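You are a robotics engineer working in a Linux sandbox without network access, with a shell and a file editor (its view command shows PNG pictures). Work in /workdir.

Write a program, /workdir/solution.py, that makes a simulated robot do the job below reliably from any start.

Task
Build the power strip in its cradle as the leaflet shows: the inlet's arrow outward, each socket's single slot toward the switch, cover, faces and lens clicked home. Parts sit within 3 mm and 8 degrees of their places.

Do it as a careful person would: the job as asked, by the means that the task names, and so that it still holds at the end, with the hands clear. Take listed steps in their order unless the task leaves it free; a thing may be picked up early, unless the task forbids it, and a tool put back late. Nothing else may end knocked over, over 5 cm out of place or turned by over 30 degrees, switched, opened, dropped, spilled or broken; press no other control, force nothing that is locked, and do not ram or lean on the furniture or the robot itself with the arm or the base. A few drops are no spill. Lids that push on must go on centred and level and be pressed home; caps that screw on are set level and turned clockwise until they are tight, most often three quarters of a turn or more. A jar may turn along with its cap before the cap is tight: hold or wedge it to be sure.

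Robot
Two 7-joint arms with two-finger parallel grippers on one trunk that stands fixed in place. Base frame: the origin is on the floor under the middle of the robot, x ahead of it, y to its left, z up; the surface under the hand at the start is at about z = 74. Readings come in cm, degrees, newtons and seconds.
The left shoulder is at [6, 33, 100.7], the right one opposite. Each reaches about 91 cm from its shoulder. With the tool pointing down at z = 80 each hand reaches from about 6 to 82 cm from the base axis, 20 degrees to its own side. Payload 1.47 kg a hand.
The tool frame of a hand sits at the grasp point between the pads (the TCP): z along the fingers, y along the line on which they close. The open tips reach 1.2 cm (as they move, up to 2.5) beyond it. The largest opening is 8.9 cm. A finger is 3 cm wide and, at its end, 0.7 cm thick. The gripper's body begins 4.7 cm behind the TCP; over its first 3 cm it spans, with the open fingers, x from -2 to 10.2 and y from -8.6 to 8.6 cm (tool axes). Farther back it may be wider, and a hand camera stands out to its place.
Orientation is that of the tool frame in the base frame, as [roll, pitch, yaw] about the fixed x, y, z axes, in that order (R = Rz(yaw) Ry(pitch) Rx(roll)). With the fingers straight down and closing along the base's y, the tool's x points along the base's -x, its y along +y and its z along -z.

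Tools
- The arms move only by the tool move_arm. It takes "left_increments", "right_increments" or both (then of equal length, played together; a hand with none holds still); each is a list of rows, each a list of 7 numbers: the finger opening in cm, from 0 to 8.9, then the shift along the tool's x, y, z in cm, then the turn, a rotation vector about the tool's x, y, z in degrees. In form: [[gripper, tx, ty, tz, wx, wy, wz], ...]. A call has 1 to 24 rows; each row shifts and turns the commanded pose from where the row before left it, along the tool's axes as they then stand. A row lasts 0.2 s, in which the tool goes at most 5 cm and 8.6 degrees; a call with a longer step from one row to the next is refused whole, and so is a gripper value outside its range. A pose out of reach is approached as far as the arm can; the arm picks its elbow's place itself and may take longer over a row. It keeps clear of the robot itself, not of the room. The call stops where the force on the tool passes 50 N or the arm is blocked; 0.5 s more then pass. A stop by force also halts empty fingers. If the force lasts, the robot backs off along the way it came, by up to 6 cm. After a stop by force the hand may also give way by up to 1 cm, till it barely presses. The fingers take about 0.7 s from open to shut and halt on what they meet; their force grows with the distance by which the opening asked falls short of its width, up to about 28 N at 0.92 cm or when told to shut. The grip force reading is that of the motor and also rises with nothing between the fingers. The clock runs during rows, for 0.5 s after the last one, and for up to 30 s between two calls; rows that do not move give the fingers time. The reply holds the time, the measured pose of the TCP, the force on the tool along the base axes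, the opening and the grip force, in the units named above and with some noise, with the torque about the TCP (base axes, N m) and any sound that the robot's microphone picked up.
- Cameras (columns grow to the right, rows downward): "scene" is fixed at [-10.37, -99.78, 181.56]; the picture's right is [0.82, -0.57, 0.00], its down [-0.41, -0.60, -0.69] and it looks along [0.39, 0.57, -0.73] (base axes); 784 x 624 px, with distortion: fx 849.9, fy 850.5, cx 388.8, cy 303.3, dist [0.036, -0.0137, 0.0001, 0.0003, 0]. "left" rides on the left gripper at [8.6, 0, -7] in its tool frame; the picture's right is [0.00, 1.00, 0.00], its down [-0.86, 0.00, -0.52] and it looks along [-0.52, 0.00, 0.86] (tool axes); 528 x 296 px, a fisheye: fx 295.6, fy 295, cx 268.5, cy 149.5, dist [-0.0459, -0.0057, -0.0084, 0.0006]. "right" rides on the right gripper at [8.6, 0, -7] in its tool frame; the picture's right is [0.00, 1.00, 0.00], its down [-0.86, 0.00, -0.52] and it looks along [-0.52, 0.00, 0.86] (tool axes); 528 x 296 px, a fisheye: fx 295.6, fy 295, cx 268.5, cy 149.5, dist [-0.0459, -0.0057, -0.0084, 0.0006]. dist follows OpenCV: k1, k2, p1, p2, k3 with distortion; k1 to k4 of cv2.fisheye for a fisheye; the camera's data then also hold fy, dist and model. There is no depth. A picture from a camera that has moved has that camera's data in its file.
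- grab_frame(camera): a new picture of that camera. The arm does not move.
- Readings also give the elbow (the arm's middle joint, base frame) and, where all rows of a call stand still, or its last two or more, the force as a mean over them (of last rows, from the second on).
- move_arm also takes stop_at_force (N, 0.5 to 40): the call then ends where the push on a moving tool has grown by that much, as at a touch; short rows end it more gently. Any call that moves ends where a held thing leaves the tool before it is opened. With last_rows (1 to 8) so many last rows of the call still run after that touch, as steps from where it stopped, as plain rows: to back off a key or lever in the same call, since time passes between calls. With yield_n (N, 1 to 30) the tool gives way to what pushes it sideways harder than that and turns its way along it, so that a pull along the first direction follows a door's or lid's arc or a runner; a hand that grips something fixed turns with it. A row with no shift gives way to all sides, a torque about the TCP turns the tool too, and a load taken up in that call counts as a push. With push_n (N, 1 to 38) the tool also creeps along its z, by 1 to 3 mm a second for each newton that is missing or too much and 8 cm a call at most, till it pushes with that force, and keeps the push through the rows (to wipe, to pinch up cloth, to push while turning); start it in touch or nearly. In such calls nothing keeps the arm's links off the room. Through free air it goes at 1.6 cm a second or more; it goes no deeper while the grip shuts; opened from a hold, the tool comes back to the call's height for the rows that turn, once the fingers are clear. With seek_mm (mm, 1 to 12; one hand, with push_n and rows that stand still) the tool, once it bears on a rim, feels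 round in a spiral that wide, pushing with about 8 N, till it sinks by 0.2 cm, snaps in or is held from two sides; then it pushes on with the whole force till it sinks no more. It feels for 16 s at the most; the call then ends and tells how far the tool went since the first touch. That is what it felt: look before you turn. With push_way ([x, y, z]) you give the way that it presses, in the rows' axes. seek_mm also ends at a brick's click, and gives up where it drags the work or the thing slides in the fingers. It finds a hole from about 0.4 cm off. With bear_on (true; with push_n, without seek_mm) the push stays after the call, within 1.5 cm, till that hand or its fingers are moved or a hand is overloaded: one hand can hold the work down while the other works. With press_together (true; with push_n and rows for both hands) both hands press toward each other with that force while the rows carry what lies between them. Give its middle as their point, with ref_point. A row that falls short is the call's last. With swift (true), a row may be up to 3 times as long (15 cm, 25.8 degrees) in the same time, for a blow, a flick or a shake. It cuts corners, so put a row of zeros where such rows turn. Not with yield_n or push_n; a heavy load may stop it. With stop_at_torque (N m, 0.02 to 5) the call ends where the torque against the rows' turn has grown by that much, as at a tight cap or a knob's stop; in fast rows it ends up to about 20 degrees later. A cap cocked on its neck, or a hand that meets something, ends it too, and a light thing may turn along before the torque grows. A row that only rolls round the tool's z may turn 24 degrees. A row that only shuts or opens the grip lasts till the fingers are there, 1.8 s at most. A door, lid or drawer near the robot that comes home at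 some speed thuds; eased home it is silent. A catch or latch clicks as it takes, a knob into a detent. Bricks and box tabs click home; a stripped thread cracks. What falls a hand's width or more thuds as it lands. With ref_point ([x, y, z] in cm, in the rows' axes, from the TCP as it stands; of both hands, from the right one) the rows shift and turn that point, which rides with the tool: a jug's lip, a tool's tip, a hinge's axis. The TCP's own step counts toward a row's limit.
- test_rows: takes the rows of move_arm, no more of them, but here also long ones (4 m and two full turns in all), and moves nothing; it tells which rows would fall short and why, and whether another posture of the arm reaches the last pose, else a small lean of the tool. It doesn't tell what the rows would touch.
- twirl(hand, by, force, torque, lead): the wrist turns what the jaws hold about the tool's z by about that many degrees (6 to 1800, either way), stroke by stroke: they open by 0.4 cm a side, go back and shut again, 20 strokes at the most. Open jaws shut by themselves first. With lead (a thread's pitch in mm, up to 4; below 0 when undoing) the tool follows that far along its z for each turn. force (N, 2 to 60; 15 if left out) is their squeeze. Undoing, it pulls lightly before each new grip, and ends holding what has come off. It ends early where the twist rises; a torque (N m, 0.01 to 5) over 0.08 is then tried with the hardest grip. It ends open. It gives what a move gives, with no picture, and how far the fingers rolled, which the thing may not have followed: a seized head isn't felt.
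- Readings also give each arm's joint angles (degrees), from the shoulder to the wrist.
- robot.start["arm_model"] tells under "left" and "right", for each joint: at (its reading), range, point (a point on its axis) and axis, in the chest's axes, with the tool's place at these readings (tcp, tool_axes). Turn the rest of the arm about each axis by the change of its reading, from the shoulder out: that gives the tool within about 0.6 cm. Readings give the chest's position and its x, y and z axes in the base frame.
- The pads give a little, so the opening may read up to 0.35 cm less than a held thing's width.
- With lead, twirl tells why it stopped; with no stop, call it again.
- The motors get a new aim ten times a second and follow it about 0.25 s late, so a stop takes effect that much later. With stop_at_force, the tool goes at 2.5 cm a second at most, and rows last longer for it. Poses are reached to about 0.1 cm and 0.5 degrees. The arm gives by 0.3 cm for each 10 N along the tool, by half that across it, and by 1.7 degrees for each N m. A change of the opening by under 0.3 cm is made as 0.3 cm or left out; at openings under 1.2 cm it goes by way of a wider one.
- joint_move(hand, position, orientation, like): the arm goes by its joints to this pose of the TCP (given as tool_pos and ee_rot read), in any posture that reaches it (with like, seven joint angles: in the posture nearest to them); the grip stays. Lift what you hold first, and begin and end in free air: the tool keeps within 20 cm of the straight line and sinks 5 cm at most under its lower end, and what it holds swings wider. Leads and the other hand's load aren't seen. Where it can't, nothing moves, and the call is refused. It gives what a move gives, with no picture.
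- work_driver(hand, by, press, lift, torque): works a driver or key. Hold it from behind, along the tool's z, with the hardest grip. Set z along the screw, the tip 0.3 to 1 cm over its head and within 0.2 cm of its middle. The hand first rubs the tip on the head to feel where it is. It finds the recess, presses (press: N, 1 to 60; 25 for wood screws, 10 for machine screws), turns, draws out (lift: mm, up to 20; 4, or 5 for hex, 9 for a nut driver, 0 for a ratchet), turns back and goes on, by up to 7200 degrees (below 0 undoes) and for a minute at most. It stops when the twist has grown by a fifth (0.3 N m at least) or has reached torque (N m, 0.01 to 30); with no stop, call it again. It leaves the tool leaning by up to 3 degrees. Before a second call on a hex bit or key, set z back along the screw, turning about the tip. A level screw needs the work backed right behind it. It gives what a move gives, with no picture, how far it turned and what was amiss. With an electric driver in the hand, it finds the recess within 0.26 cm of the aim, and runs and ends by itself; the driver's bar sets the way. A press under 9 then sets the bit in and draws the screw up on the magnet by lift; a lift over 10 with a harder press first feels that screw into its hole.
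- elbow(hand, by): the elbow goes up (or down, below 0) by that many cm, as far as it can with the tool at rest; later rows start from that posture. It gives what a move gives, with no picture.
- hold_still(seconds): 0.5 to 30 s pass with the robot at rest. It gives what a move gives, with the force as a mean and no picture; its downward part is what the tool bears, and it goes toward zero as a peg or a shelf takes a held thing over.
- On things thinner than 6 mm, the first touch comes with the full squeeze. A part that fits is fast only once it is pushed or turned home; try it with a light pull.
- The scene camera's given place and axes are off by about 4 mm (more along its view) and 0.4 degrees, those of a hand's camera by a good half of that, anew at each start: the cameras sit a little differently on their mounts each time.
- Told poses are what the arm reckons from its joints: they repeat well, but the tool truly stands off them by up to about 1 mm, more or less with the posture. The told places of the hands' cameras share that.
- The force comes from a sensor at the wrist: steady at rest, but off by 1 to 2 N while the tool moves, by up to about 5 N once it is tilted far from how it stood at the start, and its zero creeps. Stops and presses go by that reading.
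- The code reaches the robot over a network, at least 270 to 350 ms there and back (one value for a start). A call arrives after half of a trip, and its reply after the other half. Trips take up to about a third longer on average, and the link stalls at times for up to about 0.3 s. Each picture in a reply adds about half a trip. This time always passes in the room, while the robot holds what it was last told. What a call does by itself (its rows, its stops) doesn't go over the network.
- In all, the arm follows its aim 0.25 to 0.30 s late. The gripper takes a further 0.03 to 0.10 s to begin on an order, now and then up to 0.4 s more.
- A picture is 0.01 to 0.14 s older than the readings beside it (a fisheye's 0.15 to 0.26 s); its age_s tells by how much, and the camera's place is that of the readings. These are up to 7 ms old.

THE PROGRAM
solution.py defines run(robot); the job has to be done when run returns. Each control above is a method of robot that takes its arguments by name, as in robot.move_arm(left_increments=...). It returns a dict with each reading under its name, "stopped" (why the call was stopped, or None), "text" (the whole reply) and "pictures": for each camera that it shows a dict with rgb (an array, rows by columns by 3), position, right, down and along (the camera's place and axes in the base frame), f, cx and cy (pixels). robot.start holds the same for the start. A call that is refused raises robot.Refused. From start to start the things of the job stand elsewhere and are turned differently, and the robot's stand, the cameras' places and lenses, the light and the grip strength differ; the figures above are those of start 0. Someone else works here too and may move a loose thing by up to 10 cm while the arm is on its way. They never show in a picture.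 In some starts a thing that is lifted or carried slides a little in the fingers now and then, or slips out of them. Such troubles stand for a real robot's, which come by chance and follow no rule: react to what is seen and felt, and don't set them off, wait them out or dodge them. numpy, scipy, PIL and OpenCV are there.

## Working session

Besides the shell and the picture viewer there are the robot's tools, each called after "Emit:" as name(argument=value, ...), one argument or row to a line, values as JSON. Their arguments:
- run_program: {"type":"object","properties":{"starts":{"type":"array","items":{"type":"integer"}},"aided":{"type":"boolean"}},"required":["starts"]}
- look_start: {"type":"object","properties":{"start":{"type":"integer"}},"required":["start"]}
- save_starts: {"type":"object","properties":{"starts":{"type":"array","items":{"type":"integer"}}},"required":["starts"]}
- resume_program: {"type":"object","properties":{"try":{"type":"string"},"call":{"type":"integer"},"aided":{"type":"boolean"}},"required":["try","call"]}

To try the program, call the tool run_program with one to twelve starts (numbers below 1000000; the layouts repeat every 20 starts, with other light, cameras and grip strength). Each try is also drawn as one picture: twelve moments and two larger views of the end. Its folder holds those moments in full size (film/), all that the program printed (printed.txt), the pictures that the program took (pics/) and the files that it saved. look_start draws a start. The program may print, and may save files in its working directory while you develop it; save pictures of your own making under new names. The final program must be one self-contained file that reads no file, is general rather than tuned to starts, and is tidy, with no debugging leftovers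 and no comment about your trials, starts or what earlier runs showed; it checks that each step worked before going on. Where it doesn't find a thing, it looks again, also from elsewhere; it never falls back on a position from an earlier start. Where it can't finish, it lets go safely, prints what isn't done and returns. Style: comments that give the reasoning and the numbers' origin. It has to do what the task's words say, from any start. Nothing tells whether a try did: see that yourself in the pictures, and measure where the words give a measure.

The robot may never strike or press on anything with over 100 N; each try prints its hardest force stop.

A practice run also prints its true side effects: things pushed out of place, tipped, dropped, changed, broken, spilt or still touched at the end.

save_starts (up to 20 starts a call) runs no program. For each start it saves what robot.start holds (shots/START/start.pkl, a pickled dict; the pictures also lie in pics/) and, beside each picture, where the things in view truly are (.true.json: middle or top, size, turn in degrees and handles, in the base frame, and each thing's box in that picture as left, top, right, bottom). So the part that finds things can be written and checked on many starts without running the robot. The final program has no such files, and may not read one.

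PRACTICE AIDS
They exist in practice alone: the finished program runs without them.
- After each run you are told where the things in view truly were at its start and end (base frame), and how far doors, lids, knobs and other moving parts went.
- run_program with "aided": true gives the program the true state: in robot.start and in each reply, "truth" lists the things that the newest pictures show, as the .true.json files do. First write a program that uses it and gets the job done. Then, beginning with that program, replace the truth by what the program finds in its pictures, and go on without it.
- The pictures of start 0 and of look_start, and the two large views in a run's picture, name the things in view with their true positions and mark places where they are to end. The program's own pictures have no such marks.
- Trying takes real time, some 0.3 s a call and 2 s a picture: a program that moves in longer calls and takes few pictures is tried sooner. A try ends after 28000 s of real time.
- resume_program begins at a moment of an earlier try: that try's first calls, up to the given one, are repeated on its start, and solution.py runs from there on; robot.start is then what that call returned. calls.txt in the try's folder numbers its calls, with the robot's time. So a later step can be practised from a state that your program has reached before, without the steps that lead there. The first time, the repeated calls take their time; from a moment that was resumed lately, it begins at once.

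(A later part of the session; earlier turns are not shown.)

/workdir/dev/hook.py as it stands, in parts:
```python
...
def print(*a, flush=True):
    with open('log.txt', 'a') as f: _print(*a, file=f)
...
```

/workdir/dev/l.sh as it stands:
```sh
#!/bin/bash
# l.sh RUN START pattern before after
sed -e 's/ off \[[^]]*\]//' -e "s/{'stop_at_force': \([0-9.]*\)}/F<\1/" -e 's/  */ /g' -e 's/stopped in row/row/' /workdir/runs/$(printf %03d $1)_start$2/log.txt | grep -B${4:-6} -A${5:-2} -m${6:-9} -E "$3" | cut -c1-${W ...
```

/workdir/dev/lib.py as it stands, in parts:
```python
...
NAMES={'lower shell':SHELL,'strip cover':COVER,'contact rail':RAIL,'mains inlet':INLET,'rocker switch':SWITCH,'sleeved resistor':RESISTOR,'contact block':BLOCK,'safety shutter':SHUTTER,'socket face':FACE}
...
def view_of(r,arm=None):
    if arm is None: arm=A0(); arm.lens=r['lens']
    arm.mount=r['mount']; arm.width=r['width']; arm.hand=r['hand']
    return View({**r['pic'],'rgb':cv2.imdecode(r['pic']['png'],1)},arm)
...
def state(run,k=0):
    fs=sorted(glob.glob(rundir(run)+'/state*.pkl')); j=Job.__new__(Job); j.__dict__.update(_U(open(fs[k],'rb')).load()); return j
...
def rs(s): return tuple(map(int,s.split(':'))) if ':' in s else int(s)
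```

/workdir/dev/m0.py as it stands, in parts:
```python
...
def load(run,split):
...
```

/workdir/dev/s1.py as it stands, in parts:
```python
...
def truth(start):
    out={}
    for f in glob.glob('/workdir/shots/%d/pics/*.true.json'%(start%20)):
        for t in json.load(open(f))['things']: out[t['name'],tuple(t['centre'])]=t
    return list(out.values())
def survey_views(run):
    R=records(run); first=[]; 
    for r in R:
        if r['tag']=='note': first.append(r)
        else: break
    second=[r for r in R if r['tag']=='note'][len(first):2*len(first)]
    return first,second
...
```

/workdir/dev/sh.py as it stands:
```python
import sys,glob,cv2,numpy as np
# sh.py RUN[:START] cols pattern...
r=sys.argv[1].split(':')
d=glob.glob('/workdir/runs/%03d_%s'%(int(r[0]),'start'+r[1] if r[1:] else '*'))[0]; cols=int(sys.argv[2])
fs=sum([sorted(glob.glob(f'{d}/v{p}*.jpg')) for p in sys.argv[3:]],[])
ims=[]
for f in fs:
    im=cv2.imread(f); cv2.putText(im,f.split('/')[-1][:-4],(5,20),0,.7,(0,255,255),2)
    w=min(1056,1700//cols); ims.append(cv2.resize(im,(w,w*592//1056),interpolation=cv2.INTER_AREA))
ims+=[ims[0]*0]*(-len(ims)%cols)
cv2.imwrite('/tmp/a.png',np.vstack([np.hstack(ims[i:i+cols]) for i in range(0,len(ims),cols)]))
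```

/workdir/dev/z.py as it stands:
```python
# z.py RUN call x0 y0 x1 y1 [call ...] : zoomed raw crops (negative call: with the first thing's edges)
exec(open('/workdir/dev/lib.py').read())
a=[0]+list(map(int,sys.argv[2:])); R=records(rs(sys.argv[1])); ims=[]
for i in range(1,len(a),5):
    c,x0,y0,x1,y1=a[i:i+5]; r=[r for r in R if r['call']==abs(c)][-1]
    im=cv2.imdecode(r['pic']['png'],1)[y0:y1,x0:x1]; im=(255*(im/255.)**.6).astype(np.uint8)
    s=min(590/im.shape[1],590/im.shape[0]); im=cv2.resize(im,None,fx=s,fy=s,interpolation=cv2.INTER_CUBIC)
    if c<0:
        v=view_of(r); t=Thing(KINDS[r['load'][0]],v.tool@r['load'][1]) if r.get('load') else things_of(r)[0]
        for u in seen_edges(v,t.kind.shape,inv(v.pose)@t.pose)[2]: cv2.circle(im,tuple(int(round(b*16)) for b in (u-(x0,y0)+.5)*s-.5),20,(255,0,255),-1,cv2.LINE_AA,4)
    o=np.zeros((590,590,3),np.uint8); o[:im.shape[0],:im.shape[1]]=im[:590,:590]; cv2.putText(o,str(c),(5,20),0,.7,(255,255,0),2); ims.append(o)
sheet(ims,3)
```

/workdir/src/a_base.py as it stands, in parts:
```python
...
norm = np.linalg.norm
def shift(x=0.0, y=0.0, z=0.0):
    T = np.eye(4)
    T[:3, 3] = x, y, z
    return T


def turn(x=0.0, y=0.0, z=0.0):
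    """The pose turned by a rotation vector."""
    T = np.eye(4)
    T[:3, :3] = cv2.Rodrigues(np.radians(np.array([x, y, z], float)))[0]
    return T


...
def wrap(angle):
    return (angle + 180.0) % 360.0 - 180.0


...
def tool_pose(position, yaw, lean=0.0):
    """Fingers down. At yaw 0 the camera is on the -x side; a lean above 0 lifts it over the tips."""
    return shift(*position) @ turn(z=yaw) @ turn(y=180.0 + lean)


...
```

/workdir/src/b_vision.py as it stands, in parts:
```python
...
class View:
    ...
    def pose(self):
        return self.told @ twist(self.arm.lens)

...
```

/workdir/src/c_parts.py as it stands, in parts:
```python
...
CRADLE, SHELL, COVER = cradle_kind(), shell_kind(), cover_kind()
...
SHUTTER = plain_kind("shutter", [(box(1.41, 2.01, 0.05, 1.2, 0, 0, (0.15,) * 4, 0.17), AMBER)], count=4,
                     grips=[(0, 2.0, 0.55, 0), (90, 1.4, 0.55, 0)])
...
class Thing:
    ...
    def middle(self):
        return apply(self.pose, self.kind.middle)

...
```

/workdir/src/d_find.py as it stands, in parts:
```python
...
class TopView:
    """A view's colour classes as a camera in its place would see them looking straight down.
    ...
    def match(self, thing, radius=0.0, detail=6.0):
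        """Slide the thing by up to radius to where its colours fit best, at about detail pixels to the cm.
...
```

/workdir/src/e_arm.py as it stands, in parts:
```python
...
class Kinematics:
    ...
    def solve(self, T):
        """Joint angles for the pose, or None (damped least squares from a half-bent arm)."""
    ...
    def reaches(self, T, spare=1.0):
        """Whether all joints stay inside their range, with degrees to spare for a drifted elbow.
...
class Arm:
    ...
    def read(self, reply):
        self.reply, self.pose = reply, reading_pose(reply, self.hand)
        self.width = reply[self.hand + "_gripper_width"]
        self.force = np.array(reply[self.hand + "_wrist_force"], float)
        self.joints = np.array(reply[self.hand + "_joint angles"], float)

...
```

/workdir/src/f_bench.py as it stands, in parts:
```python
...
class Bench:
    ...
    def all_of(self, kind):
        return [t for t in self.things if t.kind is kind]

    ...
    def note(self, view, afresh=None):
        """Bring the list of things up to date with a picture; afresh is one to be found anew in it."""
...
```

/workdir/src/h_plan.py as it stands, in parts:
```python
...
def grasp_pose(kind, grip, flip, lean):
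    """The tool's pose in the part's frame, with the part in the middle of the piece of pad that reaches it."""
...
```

View /tmp/a.png

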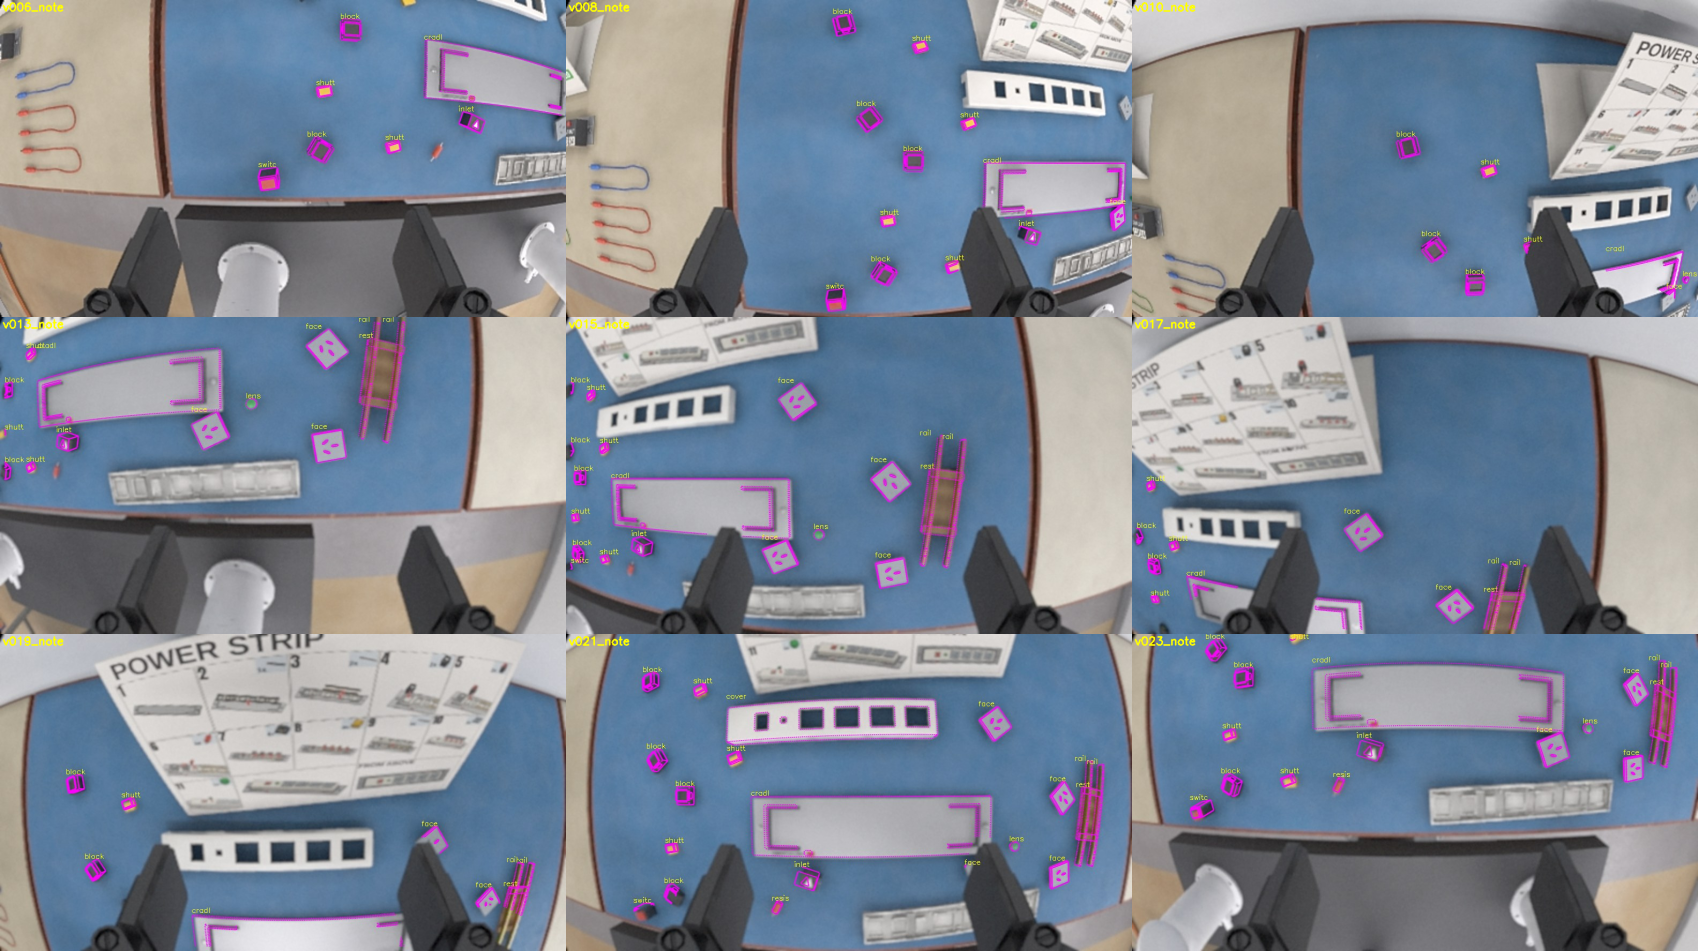

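```bash
cd /workdir && cat > dev/f2.py <<'E'
# f2.py RUN:START x y : matches near a place in the survey views
__name__='x'
exec(open('/workdir/dev/s1.py').read())
run=rs(sys.argv[1]); P=np.array(list(map(float,sys.argv[2:4])))
first,second=survey_views(run); j=state(run)
_bm=TopView.best_match
def bm(s,kind,pixel,radius,*a):
    m=_bm(s,kind,pixel,radius,*a)
    if norm(m.thing.middle[:2]-P)<3: print('   ',kind.name,m.thing.middle,np.round(m[:-1],2))
    return m
TopView.best_match=bm
def dbg_find(view,thing,best,edges):
    if norm(thing.middle[:2]-P)<3: print('  FIND',thing.kind.name,thing.middle,len(edges),edges.mean().round(2))
b=Bench(j.bench.level); b.things+=j.bench.all_of(CRADLE)
for r in second: print(r['call'],view_of(r).pose[:3,3]); b.note(view_of(r))
E
python3 dev/f2.py 17:3 26 -27.6; python3 dev/f2.py 17:2 31.2 -9; python3 dev/sh.py 17:2 3 006_note 02[0-9]_note
```

```text
73 [ 40.29  26.83 120.38]
    shell [ 25.91 -27.62  74.94] [128.21   0.65   0.     0.74   0.98]
    shell [ 25.91 -27.61  74.94] [128.32   0.65   0.     0.74   0.98]
    shell [ 25.85 -27.73  74.94] [128.13   0.64   0.     0.74   0.97]
73 [ 46.99  26.93 122.38]
    shell [ 25.96 -29.38  74.94] [125.72   0.62   0.     0.64   1.  ]
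    cover [ 23.47 -28.    75.56] [46.86  0.16  0.11  0.41  0.31]
    shell [ 25.94 -29.42  74.94] [125.72   0.62   0.     0.64   0.99]
    shell [ 25.96 -29.52  74.94] [125.7    0.62   0.     0.64   1.  ]
    shell [ 25.91 -29.44  74.94] [125.35   0.62   0.     0.64   0.98]
73 [ 66.85  26.83 122.29]
73 [ 40.46 -41.81 120.41]
    shell [ 25.89 -27.33  74.94] [181.53   0.95   0.01   1.     0.92]
  FIND shell [ 25.96 -27.42  74.94] 1310 0.52
    shell [ 25.93 -27.5   74.94] [181.72   0.95   0.01   1.     0.92]
    cover [ 23.89 -27.9   75.56] [30.48  0.14  0.18  0.86  0.51]
  FIND shell [ 25.98 -27.5   74.94] 1312 0.53
    shell [ 25.96 -27.54  74.94] [181.62   0.95   0.01   1.     0.93]
  FIND shell [ 26.   -27.52  74.94] 1312 0.52
    shell [ 25.93 -27.53  74.94] [181.79   0.95   0.01   1.     0.92]
    cover [ 26.53 -28.54  75.56] [44.13  0.2   0.17  1.    0.74]
  FIND shell [ 25.98 -27.52  74.94] 1312 0.53
73 [ 47.19 -41.92 122.37]
    shell [ 25.65 -27.74  74.94] [102.5    0.52   0.01   0.55   0.98]
    shell [ 25.71 -27.87  74.94] [103.62   0.53   0.01   0.56   0.99]
    cover [ 23.23 -27.63  75.56] [39.31  0.17  0.14  0.51  0.83]
73 [ 67.18 -41.84 122.42]
73 [ 67.05  -9.85 122.26]
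73 [ 47.14 -10.   122.28]
    shell [ 25.92 -27.3   74.94] [93.34  0.47  0.    0.5   0.82]
    shell [ 25.65 -27.33  74.94] [93.38  0.47  0.01  0.5   0.81]
73 [ 40.49  -9.77 120.44]
    shell [ 25.8  -27.29  74.94] [181.47   0.94   0.01   1.     0.9 ]
  FIND shell [ 25.87 -27.14  74.94] 1349 0.5
    shell [ 25.85 -27.55  74.94] [182.69   0.95   0.01   1.     0.91]
  FIND shell [ 25.88 -27.47  74.94] 1349 0.52
    shell [ 25.89 -27.52  74.94] [182.77   0.95   0.01   1.     0.92]
  FIND shell [ 25.88 -27.47  74.94] 1349 0.52
64 [ 40.31  26.92 120.44]
    inlet [31.16 -9.06 75.53] [-1.52 -0.12  0.11  1.    0.49]
    switch [31.1  -8.9  76.23] [8.4  0.62 0.03 1.   0.48]
    contact block [31.06 -8.62 75.05] [1.81 0.15 0.16 1.   0.47]
64 [ 46.93  27.1  122.31]
    inlet [31.15 -8.93 75.53] [0.95 0.07 0.06 1.   0.48]
    switch [31.18 -8.81 76.23] [9.54 0.69 0.03 1.   0.46]
    contact block [31.2  -8.66 75.05] [4.15 0.34 0.16 1.   0.51]
64 [ 66.96  27.08 122.46]
64 [ 40.41 -42.17 120.09]
    switch [31.2  -9.19 76.23] [11.48  0.8   0.07  1.    0.48]
    contact block [31.15 -9.73 75.05] [4.23 0.35 0.16 1.   0.47]
    switch [31.33 -9.17 76.23] [11.82  0.88  0.08  1.    0.5 ]
    resistor [30.77 -6.03 74.53] [1.54 0.47 0.   1.   0.33]
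64 [ 47.41 -42.23 121.94]
    inlet [ 30.98 -11.29  75.53] [2.38 0.15 0.07 0.31 0.41]
    switch [31.23 -9.06 76.23] [11.72  0.79  0.04  0.79  0.57]
    contact block [31.02 -9.9  75.05] [4.25 0.32 0.04 0.5  0.59]
64 [ 67.12 -42.21 121.96]
64 [ 67.18 -10.24 122.  ]
64 [ 47.17 -10.37 121.97]
    switch [31.25 -8.88 76.23] [7.48 0.82 0.05 1.   0.46]
64 [ 40.51 -10.06 120.15]
    inlet [ 29.62 -11.26  75.53] [-0.8  -0.09  0.01  1.    0.23]
    switch [31.19 -9.05 76.23] [7.75 1.01 0.06 1.   0.49]
```

View /tmp/a.png

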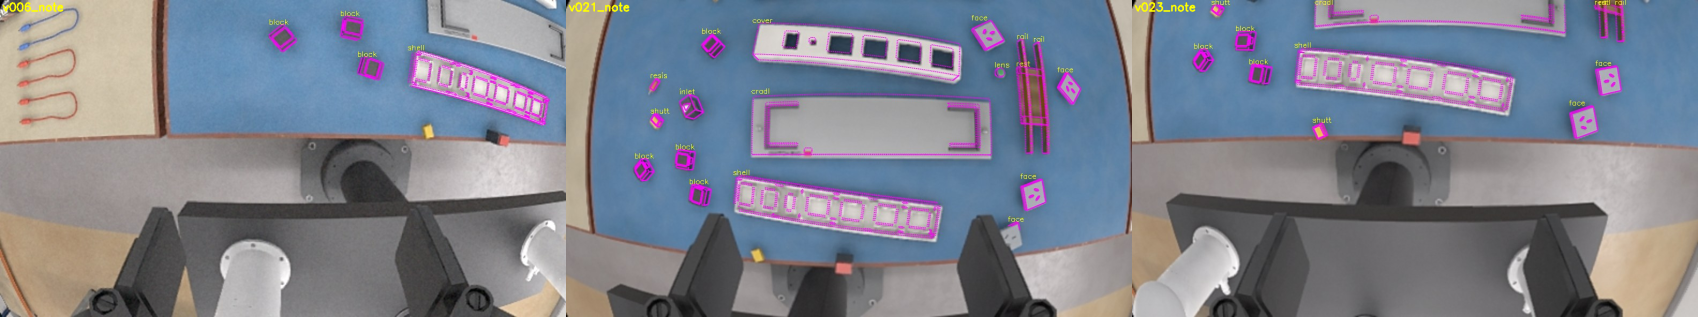

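```bash
cd /workdir && cat > dev/t6.py <<'E'
# per-kind statistics of touch / pressed / after lines
import sys,glob,re,collections,numpy as np
np.set_printoptions(precision=2,suppress=True,linewidth=220)
S=collections.defaultdict(list)
for d in sorted(glob.glob('/workdir/runs/*')):
    if int(d.split('/')[-1][:3])<int(sys.argv[1]): continue
    cur=None
    for l in open(d+'/log.txt'):
        m=re.match(r'\[(\d+)\] (touch|pressed) ([a-z ]+) \[(.*?)\] \[(.*?)\] \[(.*?)\]',l)
        if m:
            v=np.array((m[4]+' '+m[6]).split(),float)
            if m[2]=='touch': cur=dict(kind=m[3],t=v[2],p=np.nan,f=np.nan,snap=0,at=d.split('/')[-1]+':'+m[1],n=(cur['n']+1 if cur else 1),xy=np.hypot(*v[:2]))
            else: cur.update(p=v[2],f=v[5],snap=snap)
        if l.startswith('    .'): snap=int('snap' in l)
        m=re.match(r'\[(\d+)\] after \[(.*?)\] (\S+) (\S+)',l)
        if m and cur:
            v=np.array(m[2].split(),float); cur.update(dz=v[2],dxy=np.hypot(*v[:2]),ang=np.abs(v[3:]).max(),off=float(m[3]),sup=float(m[4])); S[cur['kind']].append(cur); cur=None
for k,L in S.items():
    print(k,len(L),'snap',sum(c['snap'] for c in L),'tries',[c['at'] for c in L if c['n']>1])
    print('    '+' | '.join('%s %.2f %.2f %.2f'%(q,*np.nanpercentile([c[q] for c in L]+([0] if np.isnan([c[q] for c in L]).all() else []),(0,50,100))) for q in ('t','p','f','dz','dxy','ang','off','sup')))
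E
python3 dev/t6.py 17; python3 -c "
import json,glob
print(json.dumps(json.load(open(glob.glob('/workdir/shots/3/pics/*scene.true.json')[0]))['things'][:2]))"
```

```text
shell 5 snap 0 tries ['017_start2:78']
    t 0.01 0.06 0.22 | p 0.00 0.00 0.00 | f 0.00 0.00 0.00 | dz -0.01 0.02 0.04 | dxy 0.02 0.03 0.06 | ang 0.07 0.11 0.18 | off 0.06 0.07 0.09 | sup 0.75 0.77 0.78
rail 10 snap 0 tries []
    t 0.00 0.04 0.58 | p -0.01 0.04 0.06 | f -0.20 1.00 2.60 | dz -0.01 0.04 0.09 | dxy 0.01 0.03 0.04 | ang 0.10 0.21 0.54 | off 0.06 0.09 0.13 | sup 0.84 0.88 0.91
inlet 5 snap 0 tries []
    t 0.05 0.06 0.39 | p 0.01 0.04 0.05 | f 0.80 1.60 3.10 | dz -0.10 -0.02 0.29 | dxy 0.04 0.10 0.14 | ang 1.21 3.57 5.06 | off 0.13 0.19 0.46 | sup 0.68 0.79 0.79
switch 5 snap 0 tries ['017_start1:156', '017_start2:343']
    t 0.35 0.55 0.65 | p 0.01 0.05 0.08 | f 0.50 1.10 1.50 | dz -0.02 0.02 0.05 | dxy 0.02 0.06 0.10 | ang 0.38 0.60 1.40 | off 0.07 0.08 0.11 | sup 0.80 0.82 0.88
resistor 4 snap 0 tries []
    t 0.01 0.03 0.08 | p 0.00 0.00 0.00 | f 0.00 0.00 0.00 | dz -0.04 -0.01 0.00 | dxy 0.01 0.06 0.08 | ang 0.64 1.27 1.77 | off 0.04 0.07 0.09 | sup 0.61 0.64 0.88
contact block 15 snap 0 tries ['017_start1:214', '017_start2:405', '017_start4:219']
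    t 0.01 0.06 0.38 | p -0.34 0.02 0.07 | f 0.00 0.60 2.40 | dz 0.04 0.06 0.13 | dxy 0.01 0.02 0.06 | ang 0.28 0.58 2.40 | off 0.05 0.08 0.20 | sup 0.57 0.60 0.67
shutter 12 snap 0 tries []
    t 0.10 0.15 0.22 | p -0.29 -0.15 0.06 | f 0.30 1.30 3.90 | dz 0.06 0.12 0.23 | dxy 0.01 0.04 0.06 | ang 0.57 1.59 4.07 | off 0.07 0.16 0.27 | sup 0.71 0.77 0.88
cover 3 snap 3 tries []
    t 0.17 0.17 0.20 | p -0.09 -0.08 -0.07 | f -1.60 -1.40 -0.70 | dz 0.00 0.03 0.03 | dxy 0.01 0.01 0.03 | ang 0.14 0.19 0.21 | off 0.07 0.08 0.09 | sup 0.89 0.90 0.91
socket face 12 snap 12 tries ['017_start1:356', '017_start1:392']
    t 0.17 0.20 0.62 | p -0.02 0.03 0.08 | f -1.40 0.90 3.50 | dz -0.17 0.01 0.08 | dxy 0.00 0.03 0.06 | ang 0.10 0.66 3.02 | off 0.03 0.08 0.32 | sup 0.78 0.83 0.88
lens 3 snap 1 tries []
    t 0.03 0.10 0.41 | p -0.15 -0.06 -0.02 | f -1.20 -0.50 1.20 | dz -0.04 -0.02 -0.01 | dxy 0.01 0.02 0.03 | ang 0.59 1.00 2.23 | off 0.05 0.06 0.07 | sup 0.77 0.82 0.88
[{"name": "lower shell", "centre": [26.0, -27.6, 74.9], "size": [32.0, 5.6, 1.8], "yaw": -87.0, "tilt": 0, "foot_top_z": [74.0, 75.8], "box": [257, 330, 360, 485]}, {"name": "contact rail", "centre": [43.1, -54.0, 75.2], "size": [20.0, 0.4, 1.7], "yaw": -8.0, "tilt": 0, "foot_top_z": [74.4, 76.1], "box": [411, 477, 563, 519]}]
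```

```bash
cd /workdir && for s in 1 2 5; do W=150 dev/l.sh 17 $s 'pressed lens' 3 0; done; for c in 156 214 356; do echo == $c; W=150 dev/l.sh 17 1 "^\[$c\] touch" 11 2; done; echo; W=150 dev/l.sh 17 2 "^\[78\] touch" 9 0;  W=150 dev/l.sh 17 2 "^\[405\] touch" 11 2
```

```text
 .423 r 10 F<6.0 [46.8 3.35 82.03] F [ 0.1 -0.6 -2.4] w 1.47 J [ 30. 109. 54.] row 8 (right hand): F {'heard': 'snap'}
[423] touch lens [-0.05 -0.05 0.41] [-0.1 -0. 0.07] [ 0.1 -0.6 -2.4]
 .424 r 10 F<32.0 [46.86 3.41 81.56] F [ 0.2 -0.9 -0.5] w 1.47 J [ 29. 109. 55.] row 9 (right hand): F 
[424] pressed lens [ 0.06 0.06 -0.06] [-0.1 -0.3 0.06] [ 0.2 -0.9 -0.5]
 .602 r 11 F<6.0 [51.87 -6.66 81.8 ] F [ 0.1 0.1 -1.6] w 1.48 J [ 16. 114. 36.] row 10 (right hand): F {'heard': 'snap'}
[602] touch lens [-0.01 0.07 0.03] [-0. 0.1 0.27] [ 0.1 0.1 -1.6]
 .603 r 9 F<32.0 [51.92 -6.64 81.75] F [-1.7 -1.2 1.2] w 1.48 J [ 16. 114. 36.] row 8 (right hand): F 
[603] pressed lens [ 0.05 0.02 -0.02] [-0.1 -0.3 0.17] [-1.7 -1.2 1.2]
 .412 r 10 F<6.0 [41.84 3.39 81.79] F [-0.6 -0.2 1. ] w 1.47 J [ 36. 118. -31.] row 10 (right hand): F {'stops so far': '1, the hardest at 50 N'}
[412] touch lens [0.04 0.04 0.1 ] [-0.01 -0.2 0.04] [-0.6 -0.2 1. ]
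 .413 r 9 F<32.0 [41.78 3.4 81.54] F [-1.1 0.6 -1.2] w 1.47 J [ 35. 118. -30.] row 7 (right hand): F {'heard': 'snap', 'stops so far': '1, the hardest
[413] pressed lens [-0.06 0.01 -0.15] [-0.01 -0.2 0.04] [-1.1 0.6 -1.2]
== 156
 .150 l 9 F<6.0 [46.88 6.87 81.86] F [ 0. -0.1 -0.2] w 2.59 J [ 10. 124. -55.] 
[151] load [-0.07 -0. -0.01 0.04 -0.32 -0.01 -0.07] 0.79 [ 0. -0. -0.11 0.04 -0.92 -0.01 -0. ] 0.83 across -0.07
[151] strip [-0.01 0.06 0.12] 0.77
 .152 l 10 F<6.0 [46.92 6.78 80.49] F [-0.2 0.2 0.4] w 2.59 J [ 10. 124. -55.] row 8 (left hand): F 
[152] touch switch [ 0.05 -0.05 0.66] [ 0.22 0.66 -0.11] [-0.2 0.2 0.4]
 .153 l 11 F<32.0 [46.9 6.74 80.46] F [-0.4 0.4 0.5] w 2.59 J [ 10. 124. -55.] row 7 (left hand): F 
[153] pressed switch [-0.02 -0.04 0.63] [ 0.32 0.56 -0.11] [-0.4 0.4 0.5]
 .154 l 2 [46.89 6.75 81.81] F [-0.1 0.1 -0.3] w 2.59 J [ 10. 124. -55.] 
[155] load [-0. -0.01 0. 0.05 -0.11 -0.03 0.01] 0.76 [ 0.03 -0. -0.04 0.1 -0.49 -0.04 -0. ] 0.79 across -0.0
[155] strip [-0.07 -0.06 0.19] 0.77
 .156 l 10 F<6.0 [46.79 6.75 80.38] F [ 0.8 0.6 -1.8] w 2.59 J [ 10. 124. -54.] row 8 (left hand): F 
[156] touch switch [-0.01 0.03 0.55] [ 0.43 0.41 -0.05] [ 0.8 0.6 -1.8]
 .157 l 10 F<32.0 [46.86 6.7 79.88] F [0.4 0.5 0.5] w 2.59 J [ 10. 124. -54.] row 8 (left hand): F 
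[157] pressed switch [ 0.07 -0.05 0.05] [ 0.43 0.41 -0.15] [0.4 0.5 0.5]
== 214
 .208 l 2 [ 47.02 -11.16 80.41] F [-0.1 -0.1 -0.5] w 3.01 J [22. 93. 58.] 
[209] load [-0. -0. -0. -0.01 0.04 0.02 -0.09] 0.67 [ 0.07 -0. -0.08 -0.01 0.24 0.03 -0. ] 0.68 across -0.0
[209] strip [ 0.04 -0.07 0.13] 0.71
 .210 l 10 F<6.0 [ 47.14 -11.36 79.04] F [-0.1 -0.1 0.3] w 3.01 J [22. 93. 58.] row 9 (left hand): F 
[210] touch contact block [ 0.02 -0.13 0.53] [-0.01 -0.09 0.01] [-0.1 -0.1 0.3]
 .211 l 10 F<32.0 [ 47.01 -11.42 78.96] F [-0.9 0.9 2. ] w 3.01 J [22. 93. 58.] row 7 (left hand): F 
[211] pressed contact block [-0.13 -0.06 0.45] [0.09 0.01 0.11] [-0.9 0.9 2. ]
 .212 l 2 [ 47.13 -11.28 80.52] F [ 0. -0.1 -0.7] w 3.01 J [22. 92. 58.] 
[213] load [ 0. 0. -0. 0. -0.01 0.01 -0.09] 0.65 [ 0.07 0. -0.08 0. -0.03 0.01 -0. ] 0.66 across -0.0
[213] strip [ 0.04 -0.09 0.12] 0.71
 .214 l 10 F<6.0 [ 46.82 -11.26 78.54] F [ 0.3 -0.1 0.4] w 3.01 J [21. 94. 58.] row 10 (left hand): F 
[214] touch contact block [ 0. -0.02 0.03] [0.29 0.31 0.11] [ 0.3 -0.1 0.4]
 .215 l 9 F<32.0 [ 46.84 -11.27 78.53] F [-0.7 0.6 1.3] w 3.01 J [21. 94. 58.] row 7 (left hand): F 
[215] pressed contact block [ 0.02 -0.01 0.02] [ 0.39 -0.19 0.01] [-0.7 0.6 1.3]
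== 356
 .350 r 3 F<6.0 [46.96 -0.75 83.7 ] F [ 0. -0.3 0.5] w 4.19 J [ -2. 115. -52.] 
[351] load [ 0.01 0.02 -0. 0.01 -0.12 0.03 -0.07] 0.59 [ 0.14 0.02 -0.12 -0.01 -0.96 0.04 -0. ] 0.65 across 0.02
[351] strip [-0. -0.05 0.01] 0.75
 .352 r 11 F<6.0 [46.78 -0.73 82.25] F [ 0.3 -0.8 1.1] w 4.19 J [ -1. 116. -52.] row 8 (right hand): F 
[352] touch socket face [-0.06 0.01 0.62] [-0.02 -0.19 0.07] [ 0.3 -0.8 1.1]
 .353 r 11 F<32.0 [46.83 -0.71 82.22] F [-0.7 -1.3 1.9] w 4.19 J [ -1. 116. -52.] row 7 (right hand): F 
[353] pressed socket face [0.05 0.02 0.59] [ 0.18 -0.09 0.17] [-0.7 -1.3 1.9]
 .354 r 2 [46.82 -0.72 83.63] F [ 0.4 -0.6 0.2] w 4.19 J [ -1. 116. -52.] 
[355] load [-0.01 -0. -0. 0. -0.1 -0.01 -0.04] 0.6 [ 0.05 -0. -0.05 0. -1.5 -0. -0. ] 0.71 across 0.0
[355] strip [ 0.01 -0.02 0.05] 0.74
 .356 r 10 F<6.0 [46.84 -0.74 82.19] F [ 0.3 -0.7 0.4] w 4.19 J [ -1. 116. -52.] row 8 (right hand): F 
[356] touch socket face [-0.01 -0.04 0.56] [-0.02 -0.09 0.13] [ 0.3 -0.7 0.4]
 .357 r 11 F<32.0 [46.84 -0.75 81.63] F [-1.1 -1.4 0.2] w 4.19 J [ -0. 116. -52.] row 9 (right hand): F {'heard': 'snap'}
[357] pressed socket face [ 0. -0.01 0. ] [ 0.08 -0.19 0.03] [-1.1 -1.4 0.2]

 .73 r 9 F<6.0 [ 51.8 -13.51 79.31] F [-0.3 0. -0.7] w 5.6 J [ 4. 122. -65.] 
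[74] load [-0.03 0.01 0. -0.02 -0.03 0.2 0.01] 0.69 [-0.03 0.01 0.01 -0.02 -0.04 0.21 0. ] 0.69 across -0.02
[74] strip [ 0.03 0. -0.01] 0.88
 .75 r 10 F<6.0 [ 51.88 -13.38 77.68] F [-1.2 -0.1 -0.7] w 5.6 J [ 4. 122. -65.] row 8 (right hand): F 
[75] touch shell [0.05 0.04 0.38] [-0.03 0.18 -0.07] [-1.2 -0.1 -0.7]
 .76 r 2 [ 51.85 -13.39 79.4 ] F [-0.3 0.1 -1.2] w 5.6 J [ 4. 122. -65.] 
[77] load [-0. -0. 0. -0.02 -0.01 0.01 0. ] 0.69 [-0.01 -0. 0. -0.02 0. 0.01 0. ] 0.69 across -0.0
[77] strip [0.03 0. 0.04] 0.78
 .78 r 11 F<6.0 [ 51.85 -13.38 77.32] F [-0.6 -0.1 0.8] w 5.6 J [ 4. 122. -65.] row 10 (right hand): F 
[78] touch shell [0.02 0.04 0.01] [-0.04 0.17 -0.12] [-0.6 -0.1 0.8]
 .399 r 2 [ 51.86 -21.18 80.45] F [-0.6 -0.1 -0.3] w 3.0 J [-31. 127. 4.] 
[400] load [-0.02 -0. -0. -0.01 -0.17 0.02 -0.05] 0.6 [ 0.02 -0. -0.05 -0.01 -0.51 0.02 -0. ] 0.61 across -0.02
[400] strip [0.03 0.03 0. ] 0.69
 .401 r 10 F<6.0 [ 52.18 -21.35 79.3 ] F [-0.4 -0.5 0.7] w 3.0 J [-30. 127. 2.] row 7 (right hand): F 
[401] touch contact block [ 0.11 -0.12 0.83] [0.09 0.09 0.07] [-0.4 -0.5 0.7]
 .402 r 11 F<32.0 [ 52.28 -21.35 79.29] F [-1.5 -0.4 2.9] w 3.0 J [-30. 127. 2.] row 6 (right hand): F 
[402] pressed contact block [0.1 0. 0.82] [0.09 0.09 0.07] [-1.5 -0.4 2.9]
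 .403 r 2 [ 52.12 -21.32 80.36] F [-0.4 -0.3 -0.2] w 3.0 J [-30. 127. 3.] 
[404] load [ 0. -0. -0. 0. -0.06 0.01 -0.06] 0.59 [ 0.04 -0. -0.05 0. -0.18 0.01 -0. ] 0.6 across -0.0
[404] strip [ 0.01 0.04 -0. ] 0.69
 .405 r 10 F<6.0 [ 51.82 -21.14 78.5 ] F [-0.2 -0.3 0.2] w 3.0 J [-29. 128. 2.] row 10 (right hand): F 
[405] touch contact block [0.08 0.07 0.03] [0.19 0.25 0.17] [-0.2 -0.3 0.2]
 .406 r 9 F<32.0 [ 51.87 -21.13 78.48] F [-0.6 -0.5 0.2] w 3.0 J [-28. 127. 2.] row 6 (right hand): F 
[406] pressed contact block [0.05 0.01 0.01] [0.19 0.15 0.17] [-0.6 -0.5 0.2]
```

```bash
cd /workdir && grep -E "^\[[0-9]+\] (bottom|PLAN)" runs/017_start1/log.txt | cut -c1-60 | awk '/PLAN/{k=$3" "$4} /bottom/{printf "%s %s; ", $1, k}'
```

```text
[79] shell right; [94] rail right; [110] rail right; [126] inlet right; [146] switch left; [165] resistor left; [180] contact block; [196] contact block; [224] contact block; [240] contact block; [256] shutter left; [271] shutter left; [286] shutter left; [301] shutter left; [316] cover left; [335] socket face; [345] socket face; [367] socket face; [382] socket face; [402] socket face; [417] lens right; 
```

```bash
cd /workdir && python3 dev/z.py 17:1 256 215 130 325 240 271 215 130 325 240 94 170 40 370 290 126 190 90 350 250 146 190 90 350 250 417 215 130 325 240
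```

```text
(no output)
```

View /tmp/a.png

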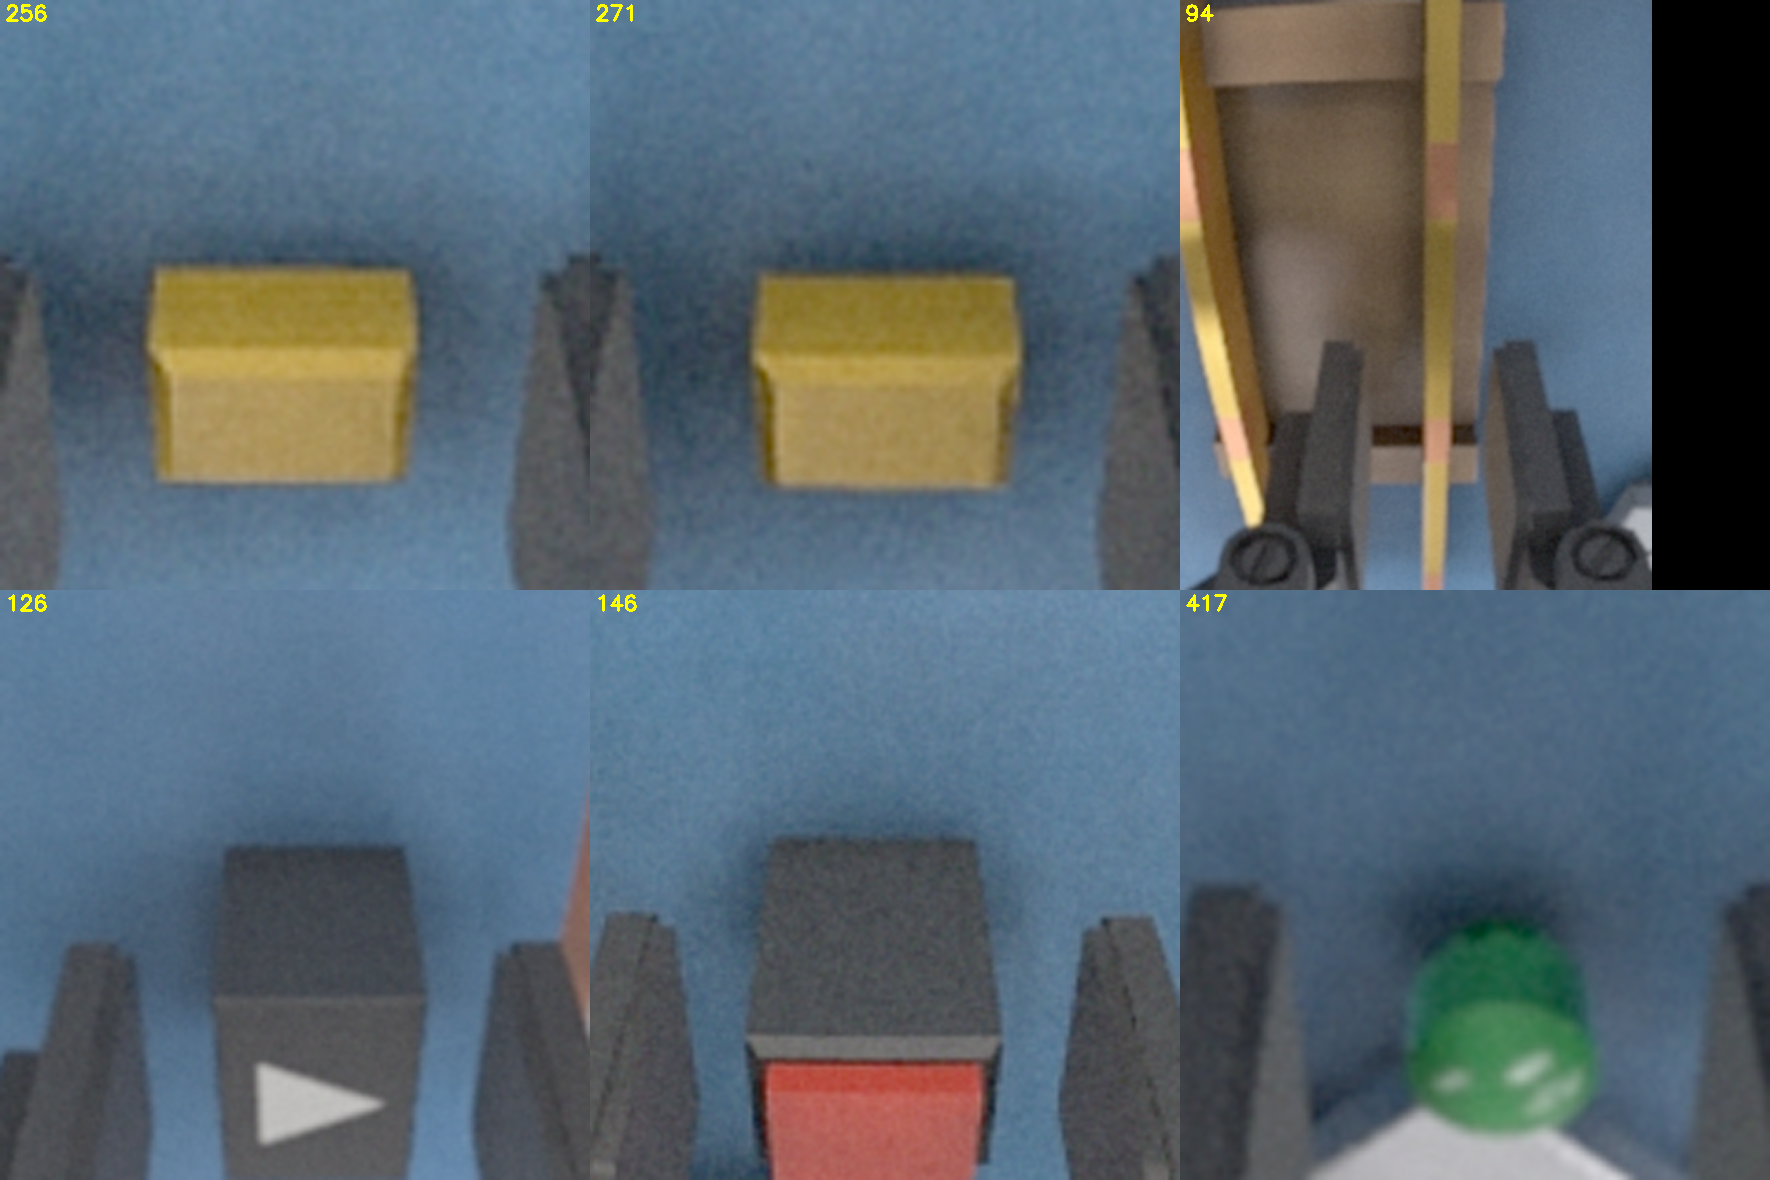

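```bash
cd /workdir && cat > /tmp/q.py <<'E'
__name__='x'
exec(open('/workdir/dev/s1.py').read())
sizes={}
for s in range(20):
    out=[]
    for t in truth(s):
        sizes[t['name']]=t['size']
        c=np.array(t['centre']); d=min(norm(c[:2]-(6,33*u)) for u in (1,-1)); az=min(((norm(c[:2]-(6,33*u)),np.degrees(np.arctan2(c[1]-33*u,c[0]-6))) for u in (1,-1)))[1]
        if d>72 and t['name'] in NAMES: out.append('%s %.0f (%.0f)'%(t['name'].split()[-1],d,wrap(2*(t['yaw']-az))/2))
    print(s,len(truth(s)),out)
print(sizes)
E
python3 /tmp/q.py; python3 dev/z.py 17:1 165 200 120 340 260 -165 200 120 340 260 180 180 100 360 280
```

```text
0 16 ['block 72 (6)']
1 16 []
2 16 ['shutter 73 (46)', 'shutter 74 (36)']
3 16 []
4 16 []
5 16 []
6 16 ['resistor 81 (-22)', 'shutter 74 (77)', 'block 76 (-58)']
7 16 []
8 16 []
9 16 []
10 16 ['resistor 73 (-55)']
11 16 ['shutter 76 (-81)']
12 16 []
13 16 []
14 16 []
15 16 []
16 16 ['resistor 79 (80)', 'shutter 72 (-4)']
17 16 ['block 75 (65)']
18 16 []
19 16 ['block 80 (14)', 'shutter 72 (-19)', 'block 73 (21)']
{'lower shell': [32.0, 5.6, 1.8], 'contact rail': [20.0, 0.4, 1.7], 'mains inlet': [2.2, 3.0, 3.0], 'rocker switch': [2.0, 2.6, 4.4], 'sleeved resistor': [1.0, 3.8, 1.0], 'contact block': [3.0, 2.6, 2.1], 'safety shutter': [1.4, 2.0, 1.2], 'strip cover': [32.0, 5.6, 3.1], 'socket face': [4.4, 4.2, 1.5]}
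```

View /tmp/a.png

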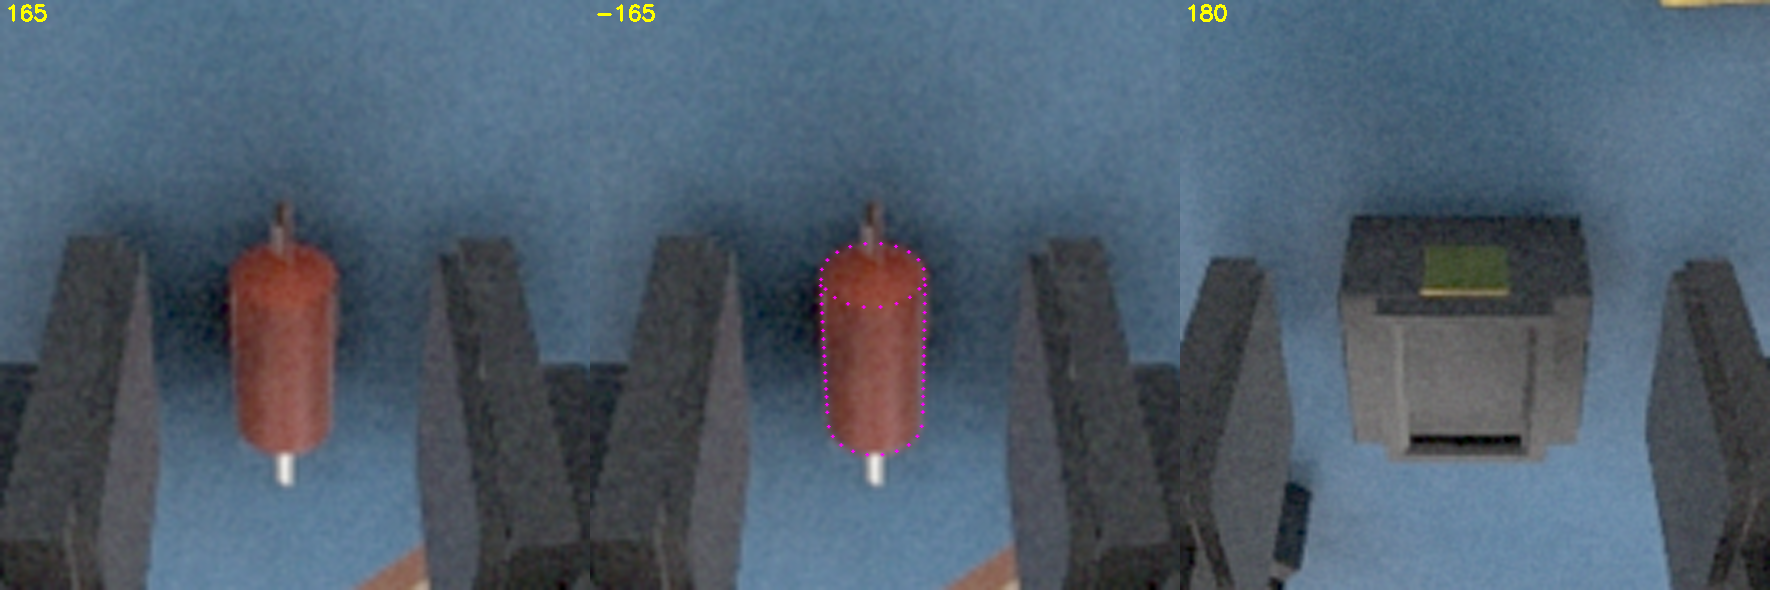

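```bash
cd /workdir && cat > /tmp/q.py <<'E'
exec(open('/workdir/dev/lib.py').read())
j=state((17,6)); K=j.arms[1].kinematics; print(K.limits.T, K.shoulder)
for lean in (0,20,30,40,50,60):
    row=[]
    for off in (0,20,35,45,60,70):
        best=0
        for r in np.arange(64,92,1.):
            P=Thing(SHUTTER,shift(6+r,33,74)@turn(z=180+off)); T=P.pose@grasp_pose(SHUTTER,(0,2.0,.25,0),0,lean)
            if K.reaches(T) and K.reaches(shift(z=7)@T): best=r
        row.append(best)
    print(lean,row)
print('steep poses: radius x around')
for r in (35,42,50,58,66):
    print(r,[ (a,K.solve(T)[[3,4,5,6]].round().tolist()) for a in (45,90,120,150,180,210,240,270,315) for T in [tool_pose((6+r*.8,33-r*.6,76),-37+a,63)] if K.reaches(T) and K.reaches(shift(z=7)@T)])
E
python3 /tmp/q.py
```

```text
[[-175. -116. -175.   -3. -175.  -95. -175.]
 [ 175.  118.  175.  181.  175.  178.  175.]] [  6.01  32.99 100.69]
0 [np.float64(71.0), np.float64(71.0), np.float64(71.0), np.float64(71.0), np.float64(71.0), np.float64(71.0)]
20 [np.float64(79.0), np.float64(79.0), np.float64(78.0), np.float64(77.0), np.float64(75.0), np.float64(73.0)]
30 [np.float64(83.0), np.float64(82.0), np.float64(80.0), np.float64(79.0), np.float64(76.0), np.float64(74.0)]
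40 [np.float64(85.0), np.float64(84.0), np.float64(83.0), np.float64(81.0), np.float64(77.0), np.float64(75.0)]
50 [0, np.float64(86.0), np.float64(84.0), np.float64(82.0), np.float64(78.0), np.float64(75.0)]
60 [0, np.float64(86.0), np.float64(85.0), np.float64(83.0), np.float64(78.0), np.float64(74.0)]
steep poses: radius x around
35 []
42 [(90, [118.0, 56.0, 76.0, -157.0]), (270, [118.0, -56.0, 76.0, 157.0])]
50 [(45, [48.0, 30.0, 115.0, -152.0]), (90, [101.0, 57.0, 79.0, -149.0]), (120, [124.0, 87.0, 62.0, -155.0]), (240, [125.0, -87.0, 62.0, 155.0]), (270, [101.0, -57.0, 79.0, 149.0]), (315, [48.0, -30.0, 115.0, 152.0])]
58 [(90, [80.0, 57.0, 83.0, -140.0]), (120, [108.0, 86.0, 61.0, -147.0]), (240, [109.0, -86.0, 61.0, 147.0]), (270, [80.0, -58.0, 83.0, 140.0])]
66 [(90, [44.0, 58.0, 91.0, -126.0]), (120, [89.0, 83.0, 60.0, -137.0]), (150, [106.0, 124.0, 41.0, -151.0]), (210, [106.0, -125.0, 41.0, 152.0]), (240, [90.0, -83.0, 60.0, 137.0]), (270, [45.0, -58.0, 90.0, 126.0])]
```

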